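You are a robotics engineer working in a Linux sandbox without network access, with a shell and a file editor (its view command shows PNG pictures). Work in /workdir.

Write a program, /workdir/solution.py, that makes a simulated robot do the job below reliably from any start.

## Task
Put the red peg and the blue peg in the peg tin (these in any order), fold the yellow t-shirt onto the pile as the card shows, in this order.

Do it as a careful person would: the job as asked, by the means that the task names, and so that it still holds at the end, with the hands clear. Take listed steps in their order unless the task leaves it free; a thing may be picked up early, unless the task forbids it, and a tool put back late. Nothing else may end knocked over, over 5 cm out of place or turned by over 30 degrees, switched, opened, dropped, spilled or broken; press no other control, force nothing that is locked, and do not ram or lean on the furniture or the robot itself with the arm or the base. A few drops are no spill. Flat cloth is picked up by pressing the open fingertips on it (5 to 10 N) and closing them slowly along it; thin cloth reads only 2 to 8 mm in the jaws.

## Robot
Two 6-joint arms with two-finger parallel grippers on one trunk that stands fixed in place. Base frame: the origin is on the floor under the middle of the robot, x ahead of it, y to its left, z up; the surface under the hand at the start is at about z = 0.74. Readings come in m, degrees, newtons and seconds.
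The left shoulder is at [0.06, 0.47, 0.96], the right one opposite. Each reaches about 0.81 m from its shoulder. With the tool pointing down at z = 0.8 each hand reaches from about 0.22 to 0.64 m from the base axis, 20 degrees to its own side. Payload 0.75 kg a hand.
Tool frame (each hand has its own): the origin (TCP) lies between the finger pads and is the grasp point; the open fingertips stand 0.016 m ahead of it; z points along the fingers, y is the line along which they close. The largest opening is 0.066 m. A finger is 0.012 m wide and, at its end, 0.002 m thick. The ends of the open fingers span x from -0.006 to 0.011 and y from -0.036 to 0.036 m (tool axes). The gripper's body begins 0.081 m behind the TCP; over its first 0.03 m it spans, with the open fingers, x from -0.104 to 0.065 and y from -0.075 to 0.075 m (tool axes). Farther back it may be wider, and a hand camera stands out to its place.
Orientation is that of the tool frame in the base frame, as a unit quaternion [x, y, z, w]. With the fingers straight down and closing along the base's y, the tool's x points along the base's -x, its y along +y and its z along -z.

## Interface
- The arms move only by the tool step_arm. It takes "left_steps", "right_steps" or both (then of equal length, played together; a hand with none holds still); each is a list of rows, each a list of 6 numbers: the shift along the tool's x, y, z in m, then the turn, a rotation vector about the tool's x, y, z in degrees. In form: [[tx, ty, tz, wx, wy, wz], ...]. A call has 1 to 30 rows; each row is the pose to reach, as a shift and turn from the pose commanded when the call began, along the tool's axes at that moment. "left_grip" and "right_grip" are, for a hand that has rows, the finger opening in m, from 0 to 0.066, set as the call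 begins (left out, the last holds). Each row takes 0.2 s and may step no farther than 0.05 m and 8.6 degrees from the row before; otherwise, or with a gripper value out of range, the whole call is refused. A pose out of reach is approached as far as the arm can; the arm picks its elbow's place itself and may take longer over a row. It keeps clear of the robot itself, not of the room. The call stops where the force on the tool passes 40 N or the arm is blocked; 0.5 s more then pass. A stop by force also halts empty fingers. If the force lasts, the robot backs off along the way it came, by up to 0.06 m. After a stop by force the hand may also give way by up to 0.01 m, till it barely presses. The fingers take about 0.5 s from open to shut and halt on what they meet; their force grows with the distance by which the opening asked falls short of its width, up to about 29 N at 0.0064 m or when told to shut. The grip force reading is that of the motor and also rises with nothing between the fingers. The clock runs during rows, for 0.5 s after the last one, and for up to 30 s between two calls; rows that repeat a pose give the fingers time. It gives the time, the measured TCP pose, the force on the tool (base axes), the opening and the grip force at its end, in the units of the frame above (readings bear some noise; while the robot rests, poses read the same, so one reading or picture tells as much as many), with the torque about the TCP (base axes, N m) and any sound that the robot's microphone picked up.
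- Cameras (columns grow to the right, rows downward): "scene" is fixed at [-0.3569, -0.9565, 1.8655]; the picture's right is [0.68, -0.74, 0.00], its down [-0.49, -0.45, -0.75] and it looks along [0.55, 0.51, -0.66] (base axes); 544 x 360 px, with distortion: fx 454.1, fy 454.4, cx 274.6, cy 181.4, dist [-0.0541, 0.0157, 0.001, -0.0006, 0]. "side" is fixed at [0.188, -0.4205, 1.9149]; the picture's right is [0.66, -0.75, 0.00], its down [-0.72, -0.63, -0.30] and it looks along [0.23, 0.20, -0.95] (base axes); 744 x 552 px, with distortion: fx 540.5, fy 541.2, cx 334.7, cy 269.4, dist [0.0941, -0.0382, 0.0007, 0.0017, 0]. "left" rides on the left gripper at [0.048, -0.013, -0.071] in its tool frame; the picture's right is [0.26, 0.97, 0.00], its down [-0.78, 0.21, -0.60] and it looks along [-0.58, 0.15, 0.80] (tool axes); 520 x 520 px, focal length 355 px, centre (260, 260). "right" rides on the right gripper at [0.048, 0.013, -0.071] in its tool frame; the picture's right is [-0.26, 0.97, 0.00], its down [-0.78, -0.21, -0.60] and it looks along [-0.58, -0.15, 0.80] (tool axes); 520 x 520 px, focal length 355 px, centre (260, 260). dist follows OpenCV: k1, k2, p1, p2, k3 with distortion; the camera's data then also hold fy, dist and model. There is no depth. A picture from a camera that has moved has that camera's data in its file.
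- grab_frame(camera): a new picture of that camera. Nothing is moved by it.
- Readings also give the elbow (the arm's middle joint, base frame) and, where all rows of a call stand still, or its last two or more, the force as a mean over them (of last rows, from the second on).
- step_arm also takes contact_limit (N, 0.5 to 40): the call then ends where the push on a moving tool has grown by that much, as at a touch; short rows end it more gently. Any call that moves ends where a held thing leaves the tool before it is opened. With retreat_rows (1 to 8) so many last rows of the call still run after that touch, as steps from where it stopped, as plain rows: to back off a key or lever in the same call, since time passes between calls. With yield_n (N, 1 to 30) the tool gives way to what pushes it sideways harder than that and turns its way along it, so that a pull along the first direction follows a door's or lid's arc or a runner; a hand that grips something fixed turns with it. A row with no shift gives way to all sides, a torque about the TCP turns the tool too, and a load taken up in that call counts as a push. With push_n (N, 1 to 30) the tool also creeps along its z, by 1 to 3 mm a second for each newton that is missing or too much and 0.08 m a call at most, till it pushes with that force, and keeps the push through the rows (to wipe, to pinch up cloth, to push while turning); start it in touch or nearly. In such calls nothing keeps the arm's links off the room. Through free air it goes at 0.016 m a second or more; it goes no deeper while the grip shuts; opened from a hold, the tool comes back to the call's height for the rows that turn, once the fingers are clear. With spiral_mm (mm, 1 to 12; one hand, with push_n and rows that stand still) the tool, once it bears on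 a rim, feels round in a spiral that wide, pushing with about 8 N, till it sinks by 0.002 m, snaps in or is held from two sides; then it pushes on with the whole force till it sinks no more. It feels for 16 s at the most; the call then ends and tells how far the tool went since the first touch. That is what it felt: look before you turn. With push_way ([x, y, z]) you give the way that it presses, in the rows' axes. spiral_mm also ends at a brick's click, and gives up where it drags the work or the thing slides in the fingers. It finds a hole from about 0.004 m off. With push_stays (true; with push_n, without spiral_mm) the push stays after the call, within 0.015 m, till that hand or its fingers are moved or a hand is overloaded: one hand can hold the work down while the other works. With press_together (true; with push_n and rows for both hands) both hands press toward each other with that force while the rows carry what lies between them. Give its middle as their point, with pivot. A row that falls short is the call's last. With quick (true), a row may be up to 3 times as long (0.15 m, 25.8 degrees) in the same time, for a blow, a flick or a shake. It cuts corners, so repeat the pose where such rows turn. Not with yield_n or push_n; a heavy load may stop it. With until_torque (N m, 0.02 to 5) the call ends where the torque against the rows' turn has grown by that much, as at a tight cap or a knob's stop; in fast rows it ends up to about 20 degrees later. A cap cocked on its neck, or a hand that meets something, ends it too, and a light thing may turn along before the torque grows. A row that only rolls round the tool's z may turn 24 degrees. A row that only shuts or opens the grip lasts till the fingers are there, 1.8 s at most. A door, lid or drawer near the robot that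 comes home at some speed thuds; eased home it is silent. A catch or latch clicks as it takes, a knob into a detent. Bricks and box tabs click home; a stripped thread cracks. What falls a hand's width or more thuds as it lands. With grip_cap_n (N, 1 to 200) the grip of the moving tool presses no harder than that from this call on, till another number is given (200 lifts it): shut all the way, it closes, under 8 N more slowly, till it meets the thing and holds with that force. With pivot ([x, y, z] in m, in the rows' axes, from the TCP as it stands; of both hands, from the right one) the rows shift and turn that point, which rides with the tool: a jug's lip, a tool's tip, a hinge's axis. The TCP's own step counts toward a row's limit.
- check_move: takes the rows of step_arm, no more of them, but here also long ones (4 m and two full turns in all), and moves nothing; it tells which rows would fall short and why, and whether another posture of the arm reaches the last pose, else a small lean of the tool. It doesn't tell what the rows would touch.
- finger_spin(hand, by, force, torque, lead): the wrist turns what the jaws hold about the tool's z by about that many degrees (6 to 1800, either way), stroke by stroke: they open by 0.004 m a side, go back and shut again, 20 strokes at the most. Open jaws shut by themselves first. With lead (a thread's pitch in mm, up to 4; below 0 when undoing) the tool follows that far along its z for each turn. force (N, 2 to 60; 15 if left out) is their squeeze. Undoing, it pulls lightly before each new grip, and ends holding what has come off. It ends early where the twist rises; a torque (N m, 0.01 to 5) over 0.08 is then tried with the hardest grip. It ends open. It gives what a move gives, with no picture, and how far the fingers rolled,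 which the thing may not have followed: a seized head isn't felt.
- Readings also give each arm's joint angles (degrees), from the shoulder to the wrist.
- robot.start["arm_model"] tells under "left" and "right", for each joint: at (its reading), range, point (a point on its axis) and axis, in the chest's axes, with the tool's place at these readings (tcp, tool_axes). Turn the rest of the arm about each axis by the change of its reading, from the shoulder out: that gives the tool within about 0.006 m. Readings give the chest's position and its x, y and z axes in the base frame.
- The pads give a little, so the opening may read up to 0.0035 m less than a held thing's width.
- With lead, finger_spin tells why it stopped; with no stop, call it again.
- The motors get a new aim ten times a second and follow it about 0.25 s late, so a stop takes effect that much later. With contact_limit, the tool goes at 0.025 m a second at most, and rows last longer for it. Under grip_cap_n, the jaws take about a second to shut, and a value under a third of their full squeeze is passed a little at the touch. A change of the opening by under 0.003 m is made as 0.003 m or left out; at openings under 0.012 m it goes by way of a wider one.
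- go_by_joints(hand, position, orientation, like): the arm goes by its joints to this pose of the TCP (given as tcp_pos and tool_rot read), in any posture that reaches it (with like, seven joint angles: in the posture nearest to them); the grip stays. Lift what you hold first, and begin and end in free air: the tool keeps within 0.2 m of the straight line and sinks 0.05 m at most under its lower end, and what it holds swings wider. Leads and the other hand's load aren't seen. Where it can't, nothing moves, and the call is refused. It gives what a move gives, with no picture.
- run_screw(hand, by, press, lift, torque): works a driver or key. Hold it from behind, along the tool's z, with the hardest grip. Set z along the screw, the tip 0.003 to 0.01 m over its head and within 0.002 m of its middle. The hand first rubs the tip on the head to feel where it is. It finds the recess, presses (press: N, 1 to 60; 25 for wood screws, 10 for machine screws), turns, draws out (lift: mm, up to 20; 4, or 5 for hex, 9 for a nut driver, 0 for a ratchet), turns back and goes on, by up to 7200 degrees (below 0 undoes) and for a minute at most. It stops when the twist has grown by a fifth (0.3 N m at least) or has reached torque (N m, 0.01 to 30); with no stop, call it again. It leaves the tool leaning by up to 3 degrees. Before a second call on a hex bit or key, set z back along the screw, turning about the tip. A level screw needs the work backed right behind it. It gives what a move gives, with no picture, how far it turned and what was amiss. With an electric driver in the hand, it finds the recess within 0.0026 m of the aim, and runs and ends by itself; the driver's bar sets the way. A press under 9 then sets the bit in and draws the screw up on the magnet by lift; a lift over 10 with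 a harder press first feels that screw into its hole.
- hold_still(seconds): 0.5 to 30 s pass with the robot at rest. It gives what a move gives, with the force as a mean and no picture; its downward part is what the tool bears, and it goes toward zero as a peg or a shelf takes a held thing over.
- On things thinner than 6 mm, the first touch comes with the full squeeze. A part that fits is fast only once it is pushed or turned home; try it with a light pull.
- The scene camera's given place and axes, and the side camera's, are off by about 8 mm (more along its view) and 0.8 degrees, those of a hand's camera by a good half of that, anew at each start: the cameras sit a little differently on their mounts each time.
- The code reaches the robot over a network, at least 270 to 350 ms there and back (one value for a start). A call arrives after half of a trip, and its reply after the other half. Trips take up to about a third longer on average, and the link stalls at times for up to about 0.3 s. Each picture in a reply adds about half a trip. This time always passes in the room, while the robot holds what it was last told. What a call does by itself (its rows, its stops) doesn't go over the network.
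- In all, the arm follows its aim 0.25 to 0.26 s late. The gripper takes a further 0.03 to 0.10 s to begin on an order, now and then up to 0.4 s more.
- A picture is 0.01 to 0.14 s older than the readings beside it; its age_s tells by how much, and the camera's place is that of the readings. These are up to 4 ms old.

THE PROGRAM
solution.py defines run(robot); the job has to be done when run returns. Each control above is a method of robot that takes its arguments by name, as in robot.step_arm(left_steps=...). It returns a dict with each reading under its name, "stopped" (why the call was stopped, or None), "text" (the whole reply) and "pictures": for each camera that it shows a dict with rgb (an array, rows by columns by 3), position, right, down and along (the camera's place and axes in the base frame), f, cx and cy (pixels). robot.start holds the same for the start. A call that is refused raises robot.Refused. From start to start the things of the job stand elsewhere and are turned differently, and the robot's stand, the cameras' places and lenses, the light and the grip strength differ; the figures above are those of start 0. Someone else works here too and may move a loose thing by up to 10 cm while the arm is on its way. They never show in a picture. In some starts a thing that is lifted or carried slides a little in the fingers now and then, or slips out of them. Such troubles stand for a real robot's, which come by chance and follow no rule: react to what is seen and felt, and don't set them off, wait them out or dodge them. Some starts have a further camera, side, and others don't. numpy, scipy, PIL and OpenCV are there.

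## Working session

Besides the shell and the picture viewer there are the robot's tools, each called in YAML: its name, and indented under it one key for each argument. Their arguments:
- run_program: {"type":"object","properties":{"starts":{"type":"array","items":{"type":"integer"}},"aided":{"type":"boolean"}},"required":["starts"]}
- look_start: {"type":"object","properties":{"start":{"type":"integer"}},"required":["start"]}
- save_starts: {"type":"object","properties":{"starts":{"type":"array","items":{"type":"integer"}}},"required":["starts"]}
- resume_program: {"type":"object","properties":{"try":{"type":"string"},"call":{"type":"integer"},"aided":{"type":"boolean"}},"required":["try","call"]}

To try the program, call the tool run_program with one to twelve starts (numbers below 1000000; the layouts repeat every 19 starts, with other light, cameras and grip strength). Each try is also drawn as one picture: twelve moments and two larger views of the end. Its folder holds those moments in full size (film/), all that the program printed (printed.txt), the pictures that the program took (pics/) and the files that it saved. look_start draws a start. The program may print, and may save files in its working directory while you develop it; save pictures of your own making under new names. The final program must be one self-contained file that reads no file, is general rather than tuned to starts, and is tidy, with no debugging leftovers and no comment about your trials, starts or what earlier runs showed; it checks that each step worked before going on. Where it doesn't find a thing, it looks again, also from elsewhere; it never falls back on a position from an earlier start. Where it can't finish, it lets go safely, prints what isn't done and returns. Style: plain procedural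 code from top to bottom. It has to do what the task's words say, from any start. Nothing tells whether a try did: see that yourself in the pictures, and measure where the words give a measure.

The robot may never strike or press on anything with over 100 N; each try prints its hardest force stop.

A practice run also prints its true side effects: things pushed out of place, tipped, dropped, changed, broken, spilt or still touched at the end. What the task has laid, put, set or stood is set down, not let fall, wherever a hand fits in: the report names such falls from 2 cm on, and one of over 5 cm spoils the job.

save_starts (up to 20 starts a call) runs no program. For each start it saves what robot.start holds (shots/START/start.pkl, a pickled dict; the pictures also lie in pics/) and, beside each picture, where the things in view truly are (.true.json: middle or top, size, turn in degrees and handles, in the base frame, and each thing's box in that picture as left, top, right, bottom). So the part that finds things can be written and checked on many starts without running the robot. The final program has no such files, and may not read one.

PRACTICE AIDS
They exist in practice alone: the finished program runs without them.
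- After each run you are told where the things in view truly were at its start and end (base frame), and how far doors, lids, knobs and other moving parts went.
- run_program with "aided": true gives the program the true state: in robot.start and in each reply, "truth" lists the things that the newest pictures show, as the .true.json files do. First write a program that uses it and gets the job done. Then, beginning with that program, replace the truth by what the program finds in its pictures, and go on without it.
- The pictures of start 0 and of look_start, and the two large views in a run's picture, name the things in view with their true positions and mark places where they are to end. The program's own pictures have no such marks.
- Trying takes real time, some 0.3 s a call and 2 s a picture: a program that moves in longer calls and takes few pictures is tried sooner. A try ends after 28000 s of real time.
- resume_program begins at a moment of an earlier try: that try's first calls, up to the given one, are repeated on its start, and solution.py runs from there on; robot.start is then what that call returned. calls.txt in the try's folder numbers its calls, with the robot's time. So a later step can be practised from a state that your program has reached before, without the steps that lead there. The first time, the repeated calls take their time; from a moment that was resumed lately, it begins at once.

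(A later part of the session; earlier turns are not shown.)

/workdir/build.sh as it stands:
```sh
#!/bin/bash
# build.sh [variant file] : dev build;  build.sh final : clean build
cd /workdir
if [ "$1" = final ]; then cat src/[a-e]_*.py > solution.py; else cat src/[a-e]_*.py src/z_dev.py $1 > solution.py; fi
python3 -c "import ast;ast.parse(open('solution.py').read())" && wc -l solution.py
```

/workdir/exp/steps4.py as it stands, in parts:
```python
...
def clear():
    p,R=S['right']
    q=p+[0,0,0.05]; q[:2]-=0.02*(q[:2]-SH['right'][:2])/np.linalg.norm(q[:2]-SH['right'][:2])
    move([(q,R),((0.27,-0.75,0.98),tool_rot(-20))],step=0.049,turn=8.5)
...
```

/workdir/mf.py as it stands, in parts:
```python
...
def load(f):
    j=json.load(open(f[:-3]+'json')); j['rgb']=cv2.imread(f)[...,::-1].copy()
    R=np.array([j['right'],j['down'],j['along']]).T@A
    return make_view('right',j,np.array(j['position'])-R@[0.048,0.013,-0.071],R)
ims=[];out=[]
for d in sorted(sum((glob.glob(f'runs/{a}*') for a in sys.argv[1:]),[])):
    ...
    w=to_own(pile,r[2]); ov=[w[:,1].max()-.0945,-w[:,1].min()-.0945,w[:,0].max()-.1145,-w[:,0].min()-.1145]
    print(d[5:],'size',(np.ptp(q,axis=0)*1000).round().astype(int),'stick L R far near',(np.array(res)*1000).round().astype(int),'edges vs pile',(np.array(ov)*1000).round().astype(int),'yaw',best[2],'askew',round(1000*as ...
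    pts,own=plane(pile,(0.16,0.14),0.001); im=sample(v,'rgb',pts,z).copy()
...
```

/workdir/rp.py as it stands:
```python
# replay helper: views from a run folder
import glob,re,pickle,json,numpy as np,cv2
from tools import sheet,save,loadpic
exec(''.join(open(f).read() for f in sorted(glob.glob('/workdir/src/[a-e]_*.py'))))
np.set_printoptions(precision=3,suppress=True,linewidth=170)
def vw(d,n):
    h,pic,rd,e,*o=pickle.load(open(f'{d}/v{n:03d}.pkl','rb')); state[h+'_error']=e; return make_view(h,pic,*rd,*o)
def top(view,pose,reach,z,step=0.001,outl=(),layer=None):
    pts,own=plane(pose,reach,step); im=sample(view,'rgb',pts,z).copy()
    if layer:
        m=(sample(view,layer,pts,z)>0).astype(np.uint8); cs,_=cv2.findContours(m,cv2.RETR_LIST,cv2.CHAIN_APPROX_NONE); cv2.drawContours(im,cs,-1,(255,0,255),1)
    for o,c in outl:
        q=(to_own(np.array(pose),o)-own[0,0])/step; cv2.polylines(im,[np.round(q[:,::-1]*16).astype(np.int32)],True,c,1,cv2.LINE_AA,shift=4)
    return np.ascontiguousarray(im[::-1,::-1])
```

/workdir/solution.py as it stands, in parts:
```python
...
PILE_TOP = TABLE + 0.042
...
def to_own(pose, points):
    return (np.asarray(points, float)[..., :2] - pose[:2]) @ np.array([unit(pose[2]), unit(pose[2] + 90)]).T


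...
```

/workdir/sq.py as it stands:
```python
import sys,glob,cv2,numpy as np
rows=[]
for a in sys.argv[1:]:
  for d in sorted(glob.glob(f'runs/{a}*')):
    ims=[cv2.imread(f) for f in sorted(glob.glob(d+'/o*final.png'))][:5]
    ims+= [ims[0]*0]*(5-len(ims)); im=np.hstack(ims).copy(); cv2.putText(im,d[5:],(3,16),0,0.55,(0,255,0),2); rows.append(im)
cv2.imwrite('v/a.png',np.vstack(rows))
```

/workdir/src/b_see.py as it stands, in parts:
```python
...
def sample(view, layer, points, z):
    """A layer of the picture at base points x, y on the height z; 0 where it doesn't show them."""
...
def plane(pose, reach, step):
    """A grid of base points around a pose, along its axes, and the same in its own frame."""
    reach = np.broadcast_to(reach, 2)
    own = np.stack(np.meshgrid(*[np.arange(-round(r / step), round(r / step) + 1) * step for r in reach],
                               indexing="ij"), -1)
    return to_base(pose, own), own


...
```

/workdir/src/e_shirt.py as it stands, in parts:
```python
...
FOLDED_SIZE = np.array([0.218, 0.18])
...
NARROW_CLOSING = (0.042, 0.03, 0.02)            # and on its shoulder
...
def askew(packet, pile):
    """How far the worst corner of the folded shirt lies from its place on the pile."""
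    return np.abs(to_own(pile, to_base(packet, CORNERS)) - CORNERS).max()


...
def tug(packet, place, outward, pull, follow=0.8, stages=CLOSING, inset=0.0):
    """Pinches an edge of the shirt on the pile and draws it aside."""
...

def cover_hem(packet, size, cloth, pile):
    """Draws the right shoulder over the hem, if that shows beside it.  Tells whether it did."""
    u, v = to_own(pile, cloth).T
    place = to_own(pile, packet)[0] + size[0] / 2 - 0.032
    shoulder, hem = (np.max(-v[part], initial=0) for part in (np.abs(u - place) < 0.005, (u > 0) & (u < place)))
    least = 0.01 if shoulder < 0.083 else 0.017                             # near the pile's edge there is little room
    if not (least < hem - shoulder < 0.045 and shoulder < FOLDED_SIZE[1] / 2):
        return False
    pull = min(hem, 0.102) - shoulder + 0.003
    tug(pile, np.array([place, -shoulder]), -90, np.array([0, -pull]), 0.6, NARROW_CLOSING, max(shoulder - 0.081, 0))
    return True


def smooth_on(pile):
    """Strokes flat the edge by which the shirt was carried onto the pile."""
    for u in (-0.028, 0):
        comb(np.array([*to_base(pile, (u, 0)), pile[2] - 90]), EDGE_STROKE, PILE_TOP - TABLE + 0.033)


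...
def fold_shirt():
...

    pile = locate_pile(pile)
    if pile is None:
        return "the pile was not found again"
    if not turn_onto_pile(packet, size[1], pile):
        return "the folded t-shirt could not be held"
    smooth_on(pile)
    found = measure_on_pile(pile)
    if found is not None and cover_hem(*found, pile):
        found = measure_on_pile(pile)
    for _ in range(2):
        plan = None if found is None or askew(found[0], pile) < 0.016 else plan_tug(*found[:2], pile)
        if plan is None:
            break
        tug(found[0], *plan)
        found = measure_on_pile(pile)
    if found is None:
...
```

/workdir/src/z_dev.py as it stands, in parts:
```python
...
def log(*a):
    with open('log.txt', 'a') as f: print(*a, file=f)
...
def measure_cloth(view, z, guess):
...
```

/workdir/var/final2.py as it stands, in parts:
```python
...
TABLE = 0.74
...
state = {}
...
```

View /workdir/v/a.png

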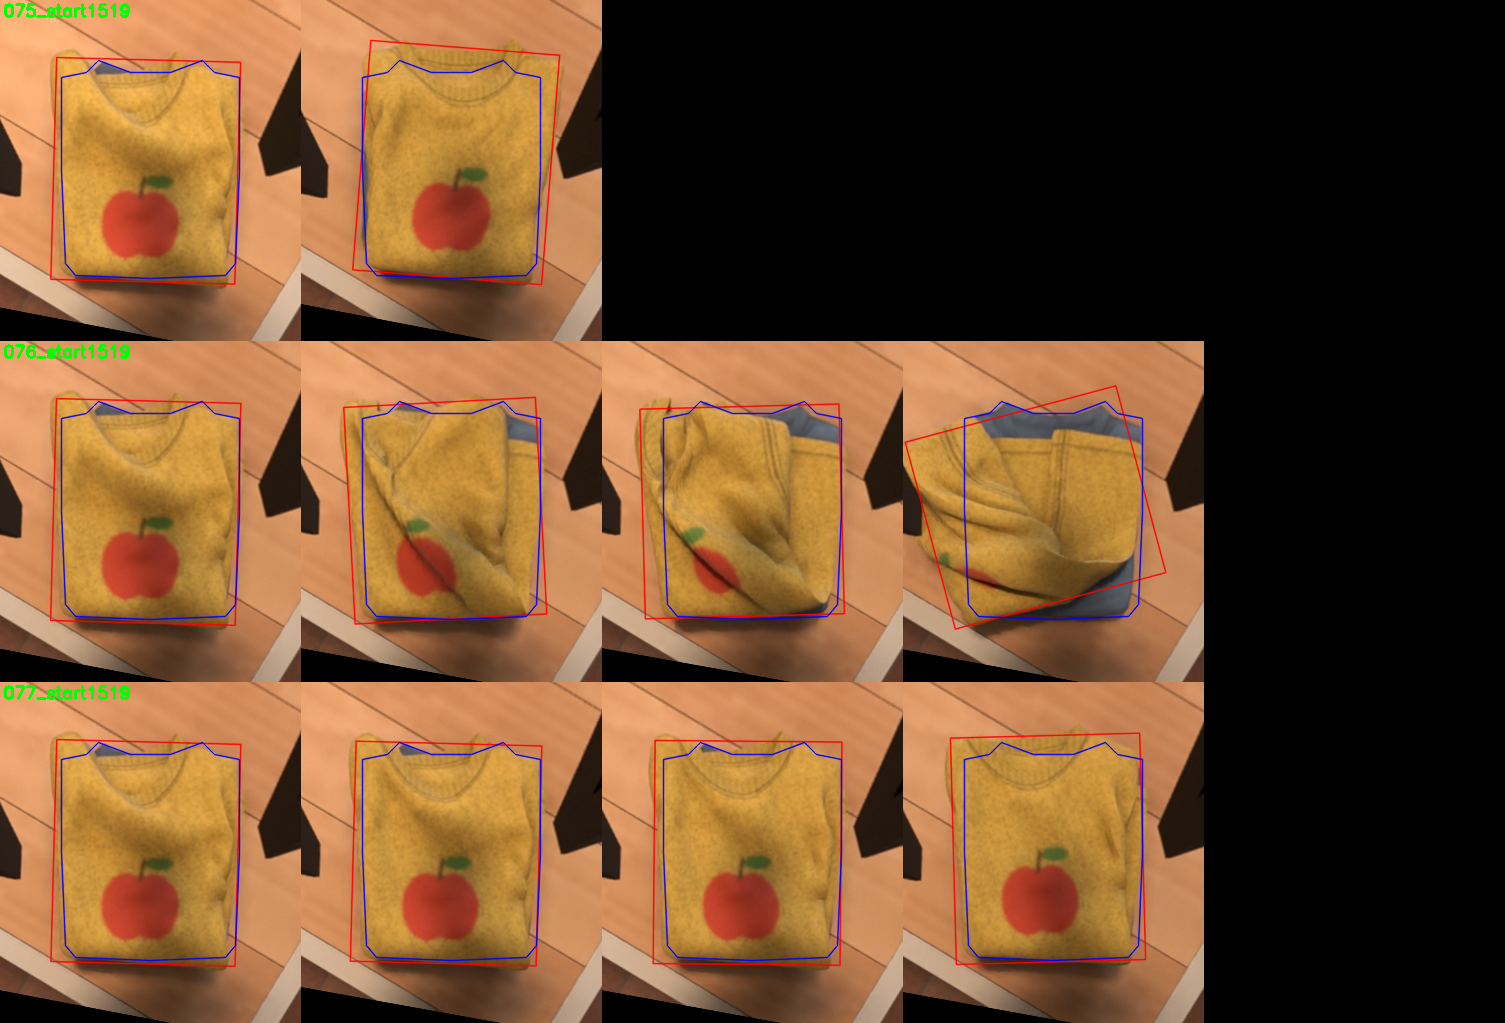

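resume_program:
  try: "runs/074_start1519"
  call: 196

```text
start 1519: the program ran to its end; ended at 355 s after 17 calls; force stops 0; side effects: none; picture: runs/078_start1519/film.png
truly, at the start (base frame, m): red peg middle [0.461, 0.207, 0.748], turned 179.0 degrees; wash tin top [0.545, 0.07, 0.744], turned -90.0 degrees; blue peg middle [0.437, 0.077, 0.748], turned 42.0 degrees; yellow t-shirt middle [0.581, -0.28, 0.742], its own corners (two of the hem, then the upper outer ends) [[0.359, -0.458, 0.742], [0.341, -0.126, 0.742], [0.683, -0.022, 0.743], [0.709, -0.526, 0.743]], the middle of its top edge [0.784, -0.269, 0.742], 100% lying open; peg tin middle [0.545, 0.07, 0.757], turned -90.0 degrees
truly, at the end (base frame, m): red peg middle [0.525, 0.08, 0.752], turned 88.0 degrees; wash tin top [0.538, 0.072, 0.744], turned -88.0 degrees; blue peg middle [0.554, 0.069, 0.752], turned 91.0 degrees; yellow t-shirt middle [0.5, -0.672, 0.794], its own corners (two of the hem, then the upper outer ends) [[0.554, -0.586, 0.788], [0.581, -0.646, 0.789], [0.523, -0.604, 0.791], [0.575, -0.697, 0.798]], the middle of its top edge [0.596, -0.607, 0.783], 27% lying open; folded blue t-shirt middle [0.508, -0.669, 0.771], turned -61.0 degrees; folded green t-shirt middle [0.514, -0.665, 0.75], turned -64.0 degrees
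```

```bash
cd /workdir; mv nt.py notch.py; ./build.sh final; python3 sq.py 078; cp v/a.png v/b.png; python3 notch.py
```

```text
1167 solution.py
[19, 17, 16, 15, 14, 12, 12, 11, 9, 8, 8, 8, 7, 7, 7, 6, 6, 6, 6, 6, 5, 5, 5, 5, 4, 4, 4, 4, 3, 3, 3, 3, 3, 2, 2, 2, 2, 2, 1, 1, 1, 1, 1, 1, 1, 1, 1, 0, 0, 0, 0, -1, -1, -1, -1, -1, -1, -1, -1, -1, -1, -2, -2, -2, -2, -2, -3, -3, -3, -3, -3, -4, -4, -4, -4, -4, -5, -5, -6, -6, -7, -7, -8, -14]
```

View /workdir/v/a.png

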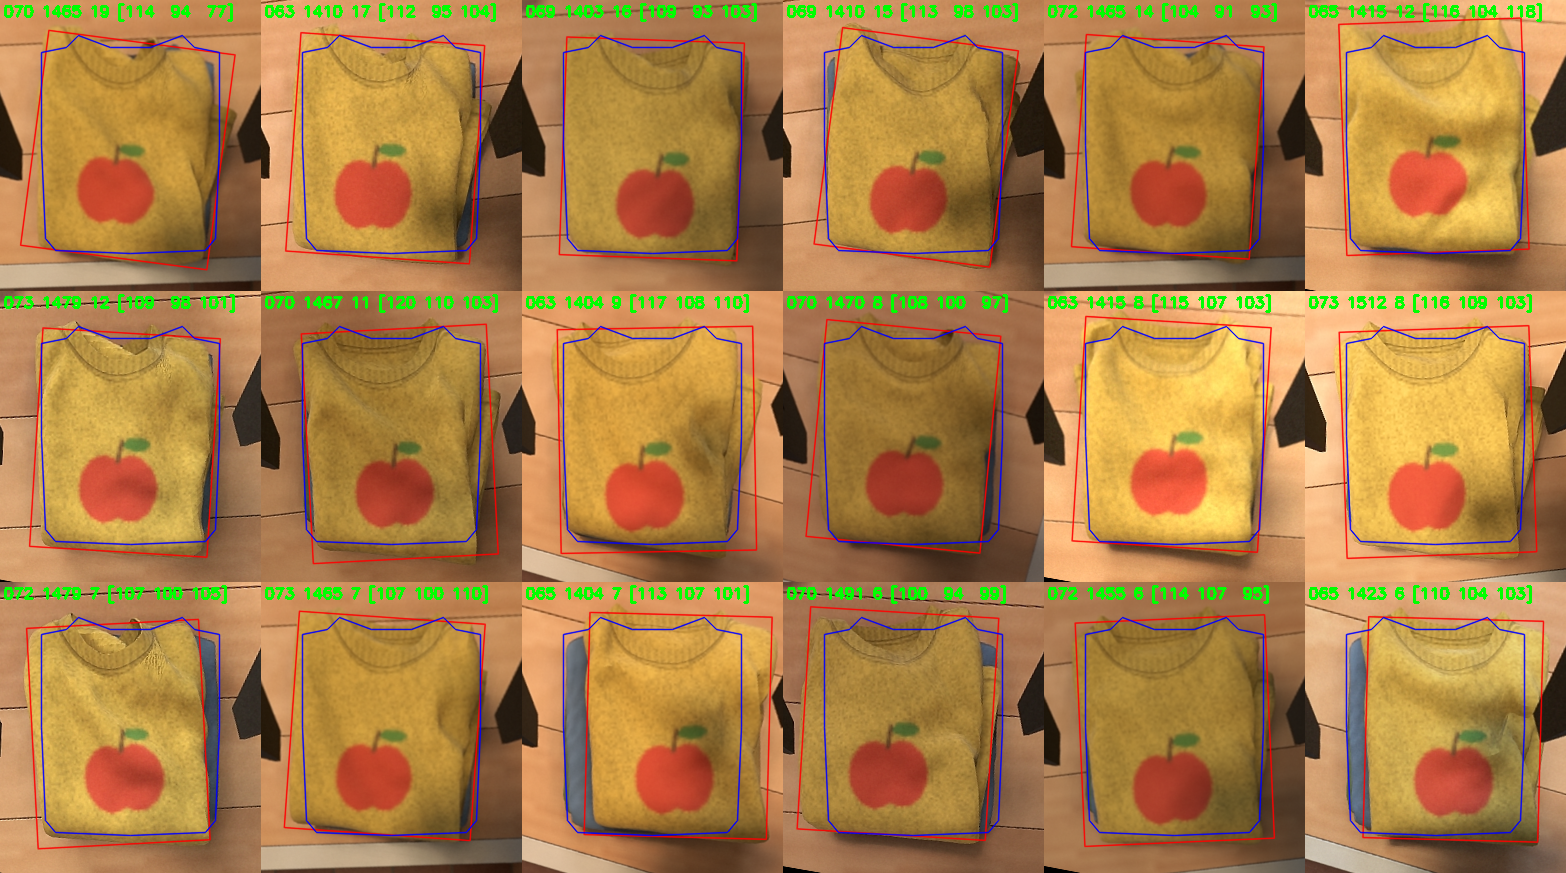

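View /workdir/v/b.png

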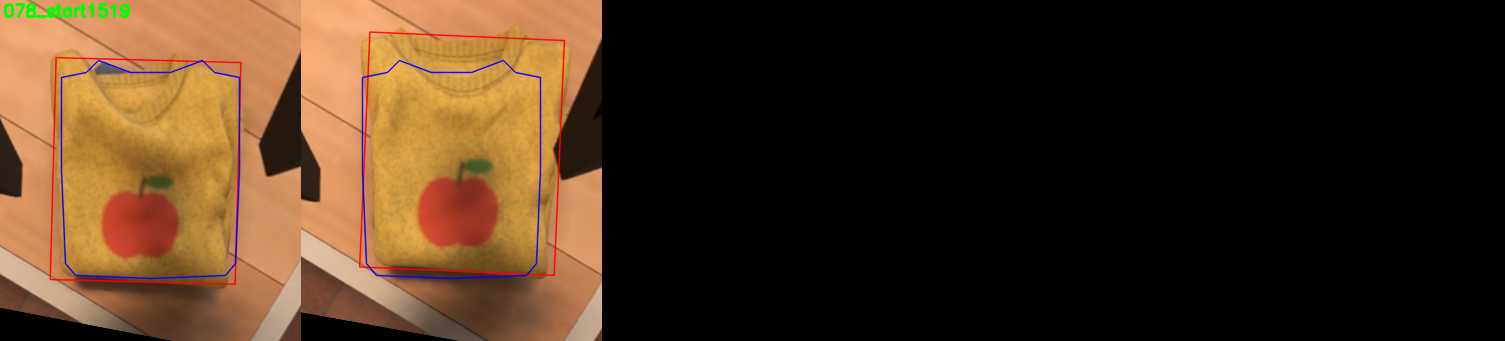

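```bash
cd /workdir; grep -E "mv|FINAL" runs/078_start1519/log.txt | cut -c1-170; python3 - <<'E'
import pickle,glob,numpy as np,cv2
np.set_printoptions(precision=4,suppress=True)
ims=[]
for r in ('078','075'):
  fs=sorted(glob.glob(f'/workdir/runs/{r}_start1519/v*.pkl'))
  for f in (fs[0],fs[-1]):
    h,pic,rd,e,o=pickle.load(open(f,'rb')); print(f,{k:v for k,v in pic.items() if k!='rgb'},e); ims.append(pic['rgb'])
cv2.imwrite('/workdir/v/a.png',cv2.resize(np.hstack(ims),None,fx=.8,fy=.8)[::-1,:,::-1])
E
```

```text
      mv t=331.7 #1 p=[ 0.4814 -0.6548  1.0536] d=[ 0 -1 -1] F=[16.3, -4.1, 3.6] gap=0.0659  
FINAL [-1.  5.] -1.5 [222. 185.] 0.819 askew 8
      mv t=334.4 #3 p=[ 0.6105 -0.6917  0.8758] d=[-2  3 13] F=[-14.1, 7.1, -1.0] gap=0.0659  
      mv t=336.2 #5 p=[ 0.6026 -0.6794  0.8267] d=[-3  2 -3] F=[17.6, -9.0, -4.0] gap=0.0418  
      mv t=337.5 #6 p=[ 0.6063 -0.6813  0.8249] d=[ 1  0 13] F=[4.5, -3.3, 1.8] gap=0.0418  
      mv t=338.9 #7 p=[ 0.6071 -0.6818  0.8105] d=[ 3 -1 16] F=[1.9, 0.0, 3.2] gap=0.0418  
      mv t=340.2 #8 p=[ 0.6069 -0.682   0.8034] d=[ 2 -1 15] F=[1.3, -2.2, 3.5] gap=0.0418  
      mv t=341.5 #9 p=[ 0.6073 -0.6819  0.7983] d=[ 3 -1 16] F=[1.6, -1.7, 5.4] gap=0.0418  
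      mv t=343.0 #10 p=[ 0.6078 -0.6808  0.7961] d=[ 4 -1 15] F=[9.5, -4.7, 6.0] gap=0.03  
      mv t=344.6 #11 p=[ 0.608  -0.6786  0.796 ] d=[ 5  1 15] F=[3.9, -1.1, 6.9] gap=0.0185  
      mv t=346.1 #12 p=[ 0.6092 -0.6765  0.7975] d=[ 7  1 18] F=[7.0, -4.7, 8.9] gap=0.0033  
      mv t=348.3 #13 p=[ 0.6116 -0.6785  0.8136] d=[-1  0  8] F=[-5.1, 2.2, 0.1] gap=0.0033  
      mv t=350.2 #14 p=[ 0.6315 -0.7024  0.832 ] d=[ 4  3 14] F=[-11.4, 6.7, 1.3] gap=0.0355  
      mv t=351.7 #15 p=[ 0.626  -0.7006  0.8618] d=[-2  4 -6] F=[7.4, -4.8, -2.8] gap=0.0355  
      mv t=353.9 #16 p=[ 0.4806 -0.6552  1.0508] d=[-1 -1 -3] F=[3.9, -1.1, -2.0] gap=0.0659  
FINAL [ 17. -11.] -2.5 [235. 195.] 0.92 askew 21
/workdir/runs/078_start1519/v002.pkl {'position': array([ 0.4639, -0.6522,  1.1391]), 'right': array([-0.3917,  0.9139, -0.1064]), 'down': array([0.8929, 0.4054, 0.1959]), 'along': array([ 0.2221, -0.0182, -0.9749]), 'f': 354.9, 'cx': 260.0, 'cy': 260.0, 'age_s': 0.028} [-3.5277 -5.0279  0.3956]
/workdir/runs/078_start1519/v017.pkl {'position': array([ 0.4633, -0.6536,  1.1346]), 'right': array([-0.3986,  0.9123, -0.0946]), 'down': array([0.8931, 0.4095, 0.1857]), 'along': array([ 0.2081, -0.0104, -0.978 ]), 'f': 354.9, 'cx': 260.0, 'cy': 260.0, 'age_s': 0.028} [-3.5277 -5.0279  0.3956]
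/workdir/runs/075_start1519/v002.pkl {'position': array([ 0.4637, -0.6518,  1.1391]), 'right': array([-0.3909,  0.9143, -0.1059]), 'down': array([0.8931, 0.4046, 0.1966]), 'along': array([ 0.2225, -0.0177, -0.9748]), 'f': 354.9, 'cx': 260.0, 'cy': 260.0, 'age_s': 0.041} [-3.5277 -5.0279  0.3956]
/workdir/runs/075_start1519/v017.pkl {'position': array([ 0.4667, -0.6547,  1.1269]), 'right': array([-0.39  ,  0.9153, -0.1014]), 'down': array([0.8954, 0.4026, 0.1899]), 'along': array([ 0.2146, -0.0168, -0.9766]), 'f': 354.9, 'cx': 260.0, 'cy': 260.0, 'age_s': 0.042} [-3.5277 -5.0279  0.3956]
```

View /workdir/v/a.png

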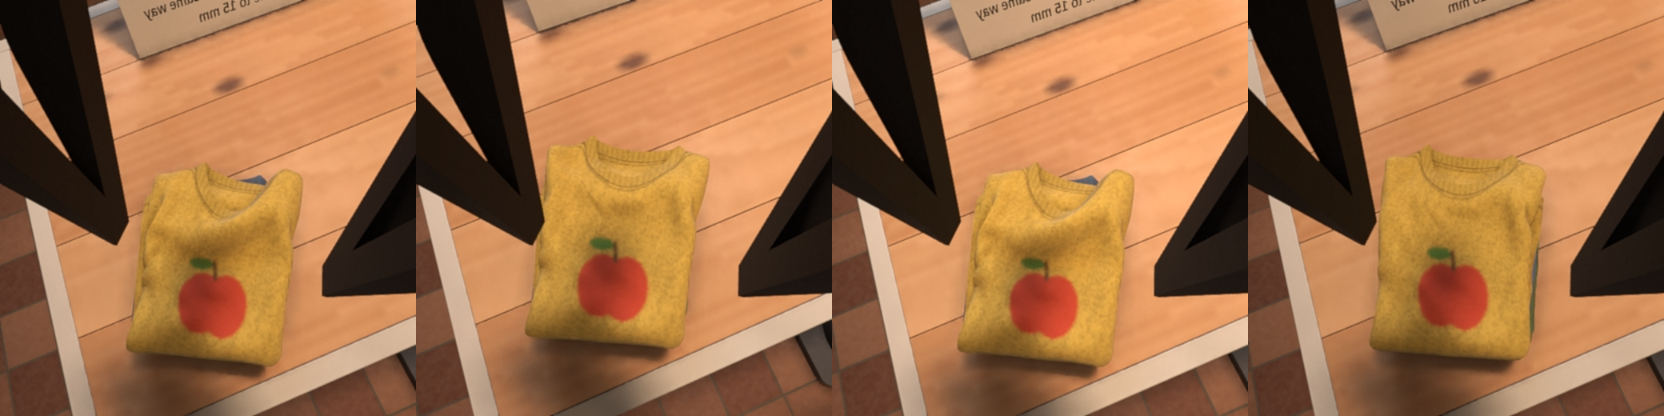

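```bash
cd /workdir; cat > reg.py <<'E'
import sys
from rp import *
def grain(view,pile,reach):
    points, own = plane(pile, reach, 0.001)
    grey = sample(view, "grey", points, TABLE)
    bare = (sample(view, "free", points, TABLE) > 0.99) & np.any(np.abs(own) > (0.16, 0.14), axis=-1)
    bare &= cv2.dilate((sample(view,'yellow',points,TABLE)>0).astype(np.uint8),np.ones((21,21)))==0
    bare = cv2.erode(bare.astype(np.uint8), np.ones((15, 15)))
    return np.clip(cv2.GaussianBlur(grey, (0, 0), 1.2) - cv2.GaussianBlur(grey, (0, 0), 4),-0.04,0.04) * bare
def shift(a,b,pile):
    m=cv2.matchTemplate(grain(b,pile,0.28),grain(a,pile,0.25),cv2.TM_CCORR_NORMED)
    _,s,_,(c,r)=cv2.minMaxLoc(m); return r-30,c-30,round(s,2)
for a in sys.argv[1:]:
  for d in sorted(glob.glob(f'runs/{a}*')):
    L=open(d+'/log.txt').read().split('\n'); l=[l for l in L if 'measure_cloth' in l and '0.7940' in l]
    if not l: continue
    ns=[int(re.search(r'#(\d+)',x).group(1)) for x in l]; p=np.array([float(x) for x in re.search(r'\[(.*?)\]',l[0]).group(1).split()])
    n0=[int(re.search(r'#(\d+)',x).group(1)) for x in L if 'find_pile' in x][-1:]
    state.clear()
    for f in sorted(glob.glob(d+'/v*.pkl')):
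        if int(f[-7:-4])<ns[0] and (int(f[-7:-4])<6 or int(f[-7:-4])>ns[0]-50) and pickle.load(open(f,'rb'))[0]=='right': vw(d,int(f[-7:-4]))
    ref=vw(d,(n0+ns)[0])
    print(d[5:],[shift(ref,vw(d,n),p) for n in ns], re.findall(r'askew (\d+)','\n'.join(L)))
E
python3 reg.py 078 075 070 069 066 073
```

```text
Traceback (most recent call last):
  File "/workdir/reg.py", line 22, in <module>
    ref=vw(d,(n0+ns)[0])
  File "/workdir/rp.py", line 7, in vw
    h,pic,rd,e,*o=pickle.load(open(f'{d}/v{n:03d}.pkl','rb')); state[h+'_error']=e; return make_view(h,pic,*rd,*o)
                              ~~~~^^^^^^^^^^^^^^^^^^^^^^^^^^
FileNotFoundError: [Errno 2] No such file or directory: 'runs/078_start1519/v000.pkl'
```

```bash
cd /workdir; sed -i "s/if 'find_pile' in x\]/if 'find_pile' in x and '#0 ' not in x]/" reg.py; python3 reg.py 078 075 070 069 066 073
```

```text
078_start1519 [(0, 0, 0.98), (6, -23, 0.39)] ['8', '21']
075_start1519 [(0, 0, 0.98), (0, -1, 0.79)] ['8', '15']
070_start1463 [(-1, -1, 0.51), (-1, -1, 0.53)] ['9', '15']
070_start1464 [(0, 0, 0.48), (0, 0, 0.48)] ['10', '8']
070_start1465 [(-1, -1, 0.53), (-1, -1, 0.57)] ['18', '20']
070_start1467 [(0, -1, 0.55)] ['14']
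070_start1469 [(0, -2, 0.65)] ['5']
070_start1470 [(0, -1, 0.68), (0, -1, 0.66)] ['21', '4']
070_start1471 [(1, -1, 0.6), (1, 0, 0.59), (1, -1, 0.6)] ['17', '27', '10']
070_start1474 [(0, 1, 0.57), (-1, 2, 0.6), (-1, 1, 0.59)] ['5', '22', '13']
070_start1479 [(0, 0, 0.6), (0, 0, 0.6)] ['7', '7']
070_start1480 [(-2, 0, 0.43)] ['13']
070_start1487 [(-2, -1, 0.65)] ['5']
070_start1491 [(0, 0, 0.63), (0, 0, 0.58), (0, 0, 0.62)] ['22', '20', '6']
069_start1403 [(0, -1, 0.57), (0, -1, 0.57)] ['7', '7']
069_start1404 [(-2, 0, 0.45), (-2, 0, 0.43)] ['7', '7']
069_start1406 [(-1, 0, 0.53), (-1, 0, 0.53)] ['11', '12']
069_start1407 [(0, -1, 0.48), (0, -1, 0.48)] ['11', '11']
069_start1408 [(0, -1, 0.55), (0, -1, 0.55), (0, -1, 0.55)] ['8', '11', '11']
069_start1410 [(0, -1, 0.57), (0, 0, 0.57)] ['18', '17']
069_start1412 [(0, -1, 0.68), (0, -1, 0.65), (0, -1, 0.66)] ['10', '17', '17']
069_start1415 [(1, 0, 0.62), (1, 0, 0.59), (1, 0, 0.59)] ['19', '20', '15']
069_start1434 [(0, 0, 0.63), (0, 0, 0.58), (0, -1, 0.58)] ['16', '8', '7']
069_start1452 [(1, -1, 0.59), (1, -1, 0.6), (1, -1, 0.6)] ['17', '19', '19']
069_start1455 [(0, 0, 0.55), (0, 0, 0.59), (0, 0, 0.59)] ['10', '9', '10']
069_start1468 [(-1, -1, 0.68), (-1, -1, 0.64), (-1, -1, 0.63)] ['17', '10', '11']
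066_start1426 [(-1, -1, 0.46)] ['6']
066_start1428 [(-2, -2, 0.72)] ['8']
066_start1430 [(-1, -1, 0.69)] ['10']
066_start1431 [(0, 0, 0.69)] ['6']
066_start1433 [(1, -1, 0.59), (0, 0, 0.61)] ['24', '16']
066_start1434 [(0, -1, 0.63)] ['3']
066_start1435 [(1, -1, 0.63)] ['9']
066_start1438 [(0, 0, 0.64)] ['7']
066_start1439 [(0, -1, 0.57)] ['9']
066_start1440 [(0, 1, 0.69)] ['13']
066_start1442 [(-2, 1, 0.45)] ['12']
066_start1443 [(1, 2, 0.53)] ['6']
073_start1452 [(0, -1, 0.6), (0, -1, 0.61), (0, 0, 0.6)] ['4', '6', '4']
073_start1455 [(0, 0, 0.55)] ['8']
073_start1463 [(0, -1, 0.51), (0, -1, 0.51)] ['13', '19']
073_start1464 [(0, -1, 0.47)] ['9']
073_start1465 [(0, 0, 0.53), (0, -1, 0.52)] ['15', '16']
073_start1467 [(0, 0, 0.56), (0, 0, 0.6), (0, 0, 0.58)] ['18', '18', '20']
073_start1471 [(1, -1, 0.6)] ['22']
073_start1474 [(-1, 1, 0.56), (-1, 1, 0.59), (-1, 1, 0.62)] ['6', '5', '6']
073_start1479 [(0, 0, 0.63), (0, 0, 0.59)] ['12', '20']
073_start1491 [(0, 0, 0.62), (0, 0, 0.62), (0, 0, 0.64)] ['8', '17', '20']
073_start1509 [(0, -1, 0.58), (0, 0, 0.58), (0, 0, 0.58)] ['12', '12', '9']
073_start1512 [(-1, 1, 0.61), (0, 1, 0.61), (-1, 1, 0.6)] ['9', '8', '8']
```

```bash
cd /workdir; cp src/e_shirt.py var/e_shirt_074.py; python3 - <<'E'
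s=open('src/e_shirt.py').read()
i=s.index('def cover_hem('); j=s.index('def smooth_on(')
s=s[:i]+'''def collar_notch(packet, cloth):
    """How far the collar lies back from the left shoulder, as it does where a pleat runs into it."""
    u, v = to_own(packet, cloth).T
    collar = min(u[np.abs(v - place) < 0.005].max(initial=0) for place in np.linspace(-0.015, 0.035, 6))
    return u[v > 0.07].max(initial=0) - collar


def spread_shoulder(packet, size, cloth, pile):
    """Draws out the right shoulder, if the hem shows beside it or the collar is pleated.  Tells whether it did."""
    u, v = to_own(pile, cloth).T
    place = to_own(pile, packet)[0] + size[0] / 2 - 0.032
    shoulder, hem = (np.max(-v[part], initial=0) for part in (np.abs(u - place) < 0.005, (u > 0) & (u < place)))
    least = 0.01 if shoulder < 0.083 else 0.017                             # near the pile's edge there is little room
    hem_shows = least < hem - shoulder < 0.045
    if not (0.04 < shoulder < FOLDED_SIZE[1] / 2 and (hem_shows or collar_notch(packet, cloth) > 0.014)):
        return False
    pull = min(hem, 0.102) - shoulder + 0.003 if hem_shows else 0.008
    tug(pile, np.array([place, -shoulder]), -90, np.array([0, -pull]), 0.6, NARROW_CLOSING, max(shoulder - 0.081, 0))
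    return True


'''+s[j:]
s=s.replace('cover_hem(*found','spread_shoulder(*found')
open('src/e_shirt.py','w').write(s)
E
sed -i 's/ cover_hem/ spread_shoulder/' src/z_dev.py; ./build.sh final; cp solution.py var/final3.py
python3 - <<'E'
s=open('/workdir/mf.py').read()
s=s.replace("'askew',round(1000*askew(r[0],pile)))","'askew',round(1000*askew(r[0],pile)),'notch',round(1000*collar_notch(r[0],r[2])),'would tug',spread_shoulder(*measure_cloth(v,PILE_TOP+0.012,pile),pile))").replace("ims=[];out=[]","ims=[];out=[];tug=lambda *a:None")
open('/workdir/mf.py','w').write(s)
E
python3 mf.py 071 074 | sed 's/size.*askew/askew/'
```

```text
1175 solution.py
071_start1501 askew 10 notch 22 would tug True
071_start1502 askew 20 notch 2 would tug False
071_start1503 askew 11 notch 4 would tug False
071_start1504 askew 8 notch -3 would tug False
071_start1505 askew 7 notch 3 would tug False
071_start1506 askew 18 notch -1 would tug False
071_start1507 askew 8 notch -2 would tug False
071_start1508 askew 6 notch -6 would tug False
071_start1509 askew 7 notch -1 would tug False
071_start1510 askew 13 notch 0 would tug False
071_start1511 askew 11 notch 1 would tug False
071_start1512 askew 16 notch -2 would tug False
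074_start1513 askew 7 notch 5 would tug False
074_start1514 askew 15 notch -3 would tug False
074_start1515 askew 7 notch 2 would tug False
074_start1516 askew 9 notch 3 would tug False
074_start1517 askew 7 notch 7 would tug False
074_start1518 askew 9 notch 10 would tug False
074_start1519 askew 8 notch 24 would tug True
074_start1520 askew 1 notch -5 would tug False
074_start1522 askew 7 notch 3 would tug False
074_start1525 askew 14 notch -7 would tug False
074_start1528 askew 17 notch -8 would tug False
074_start1531 askew 7 notch -4 would tug False
```

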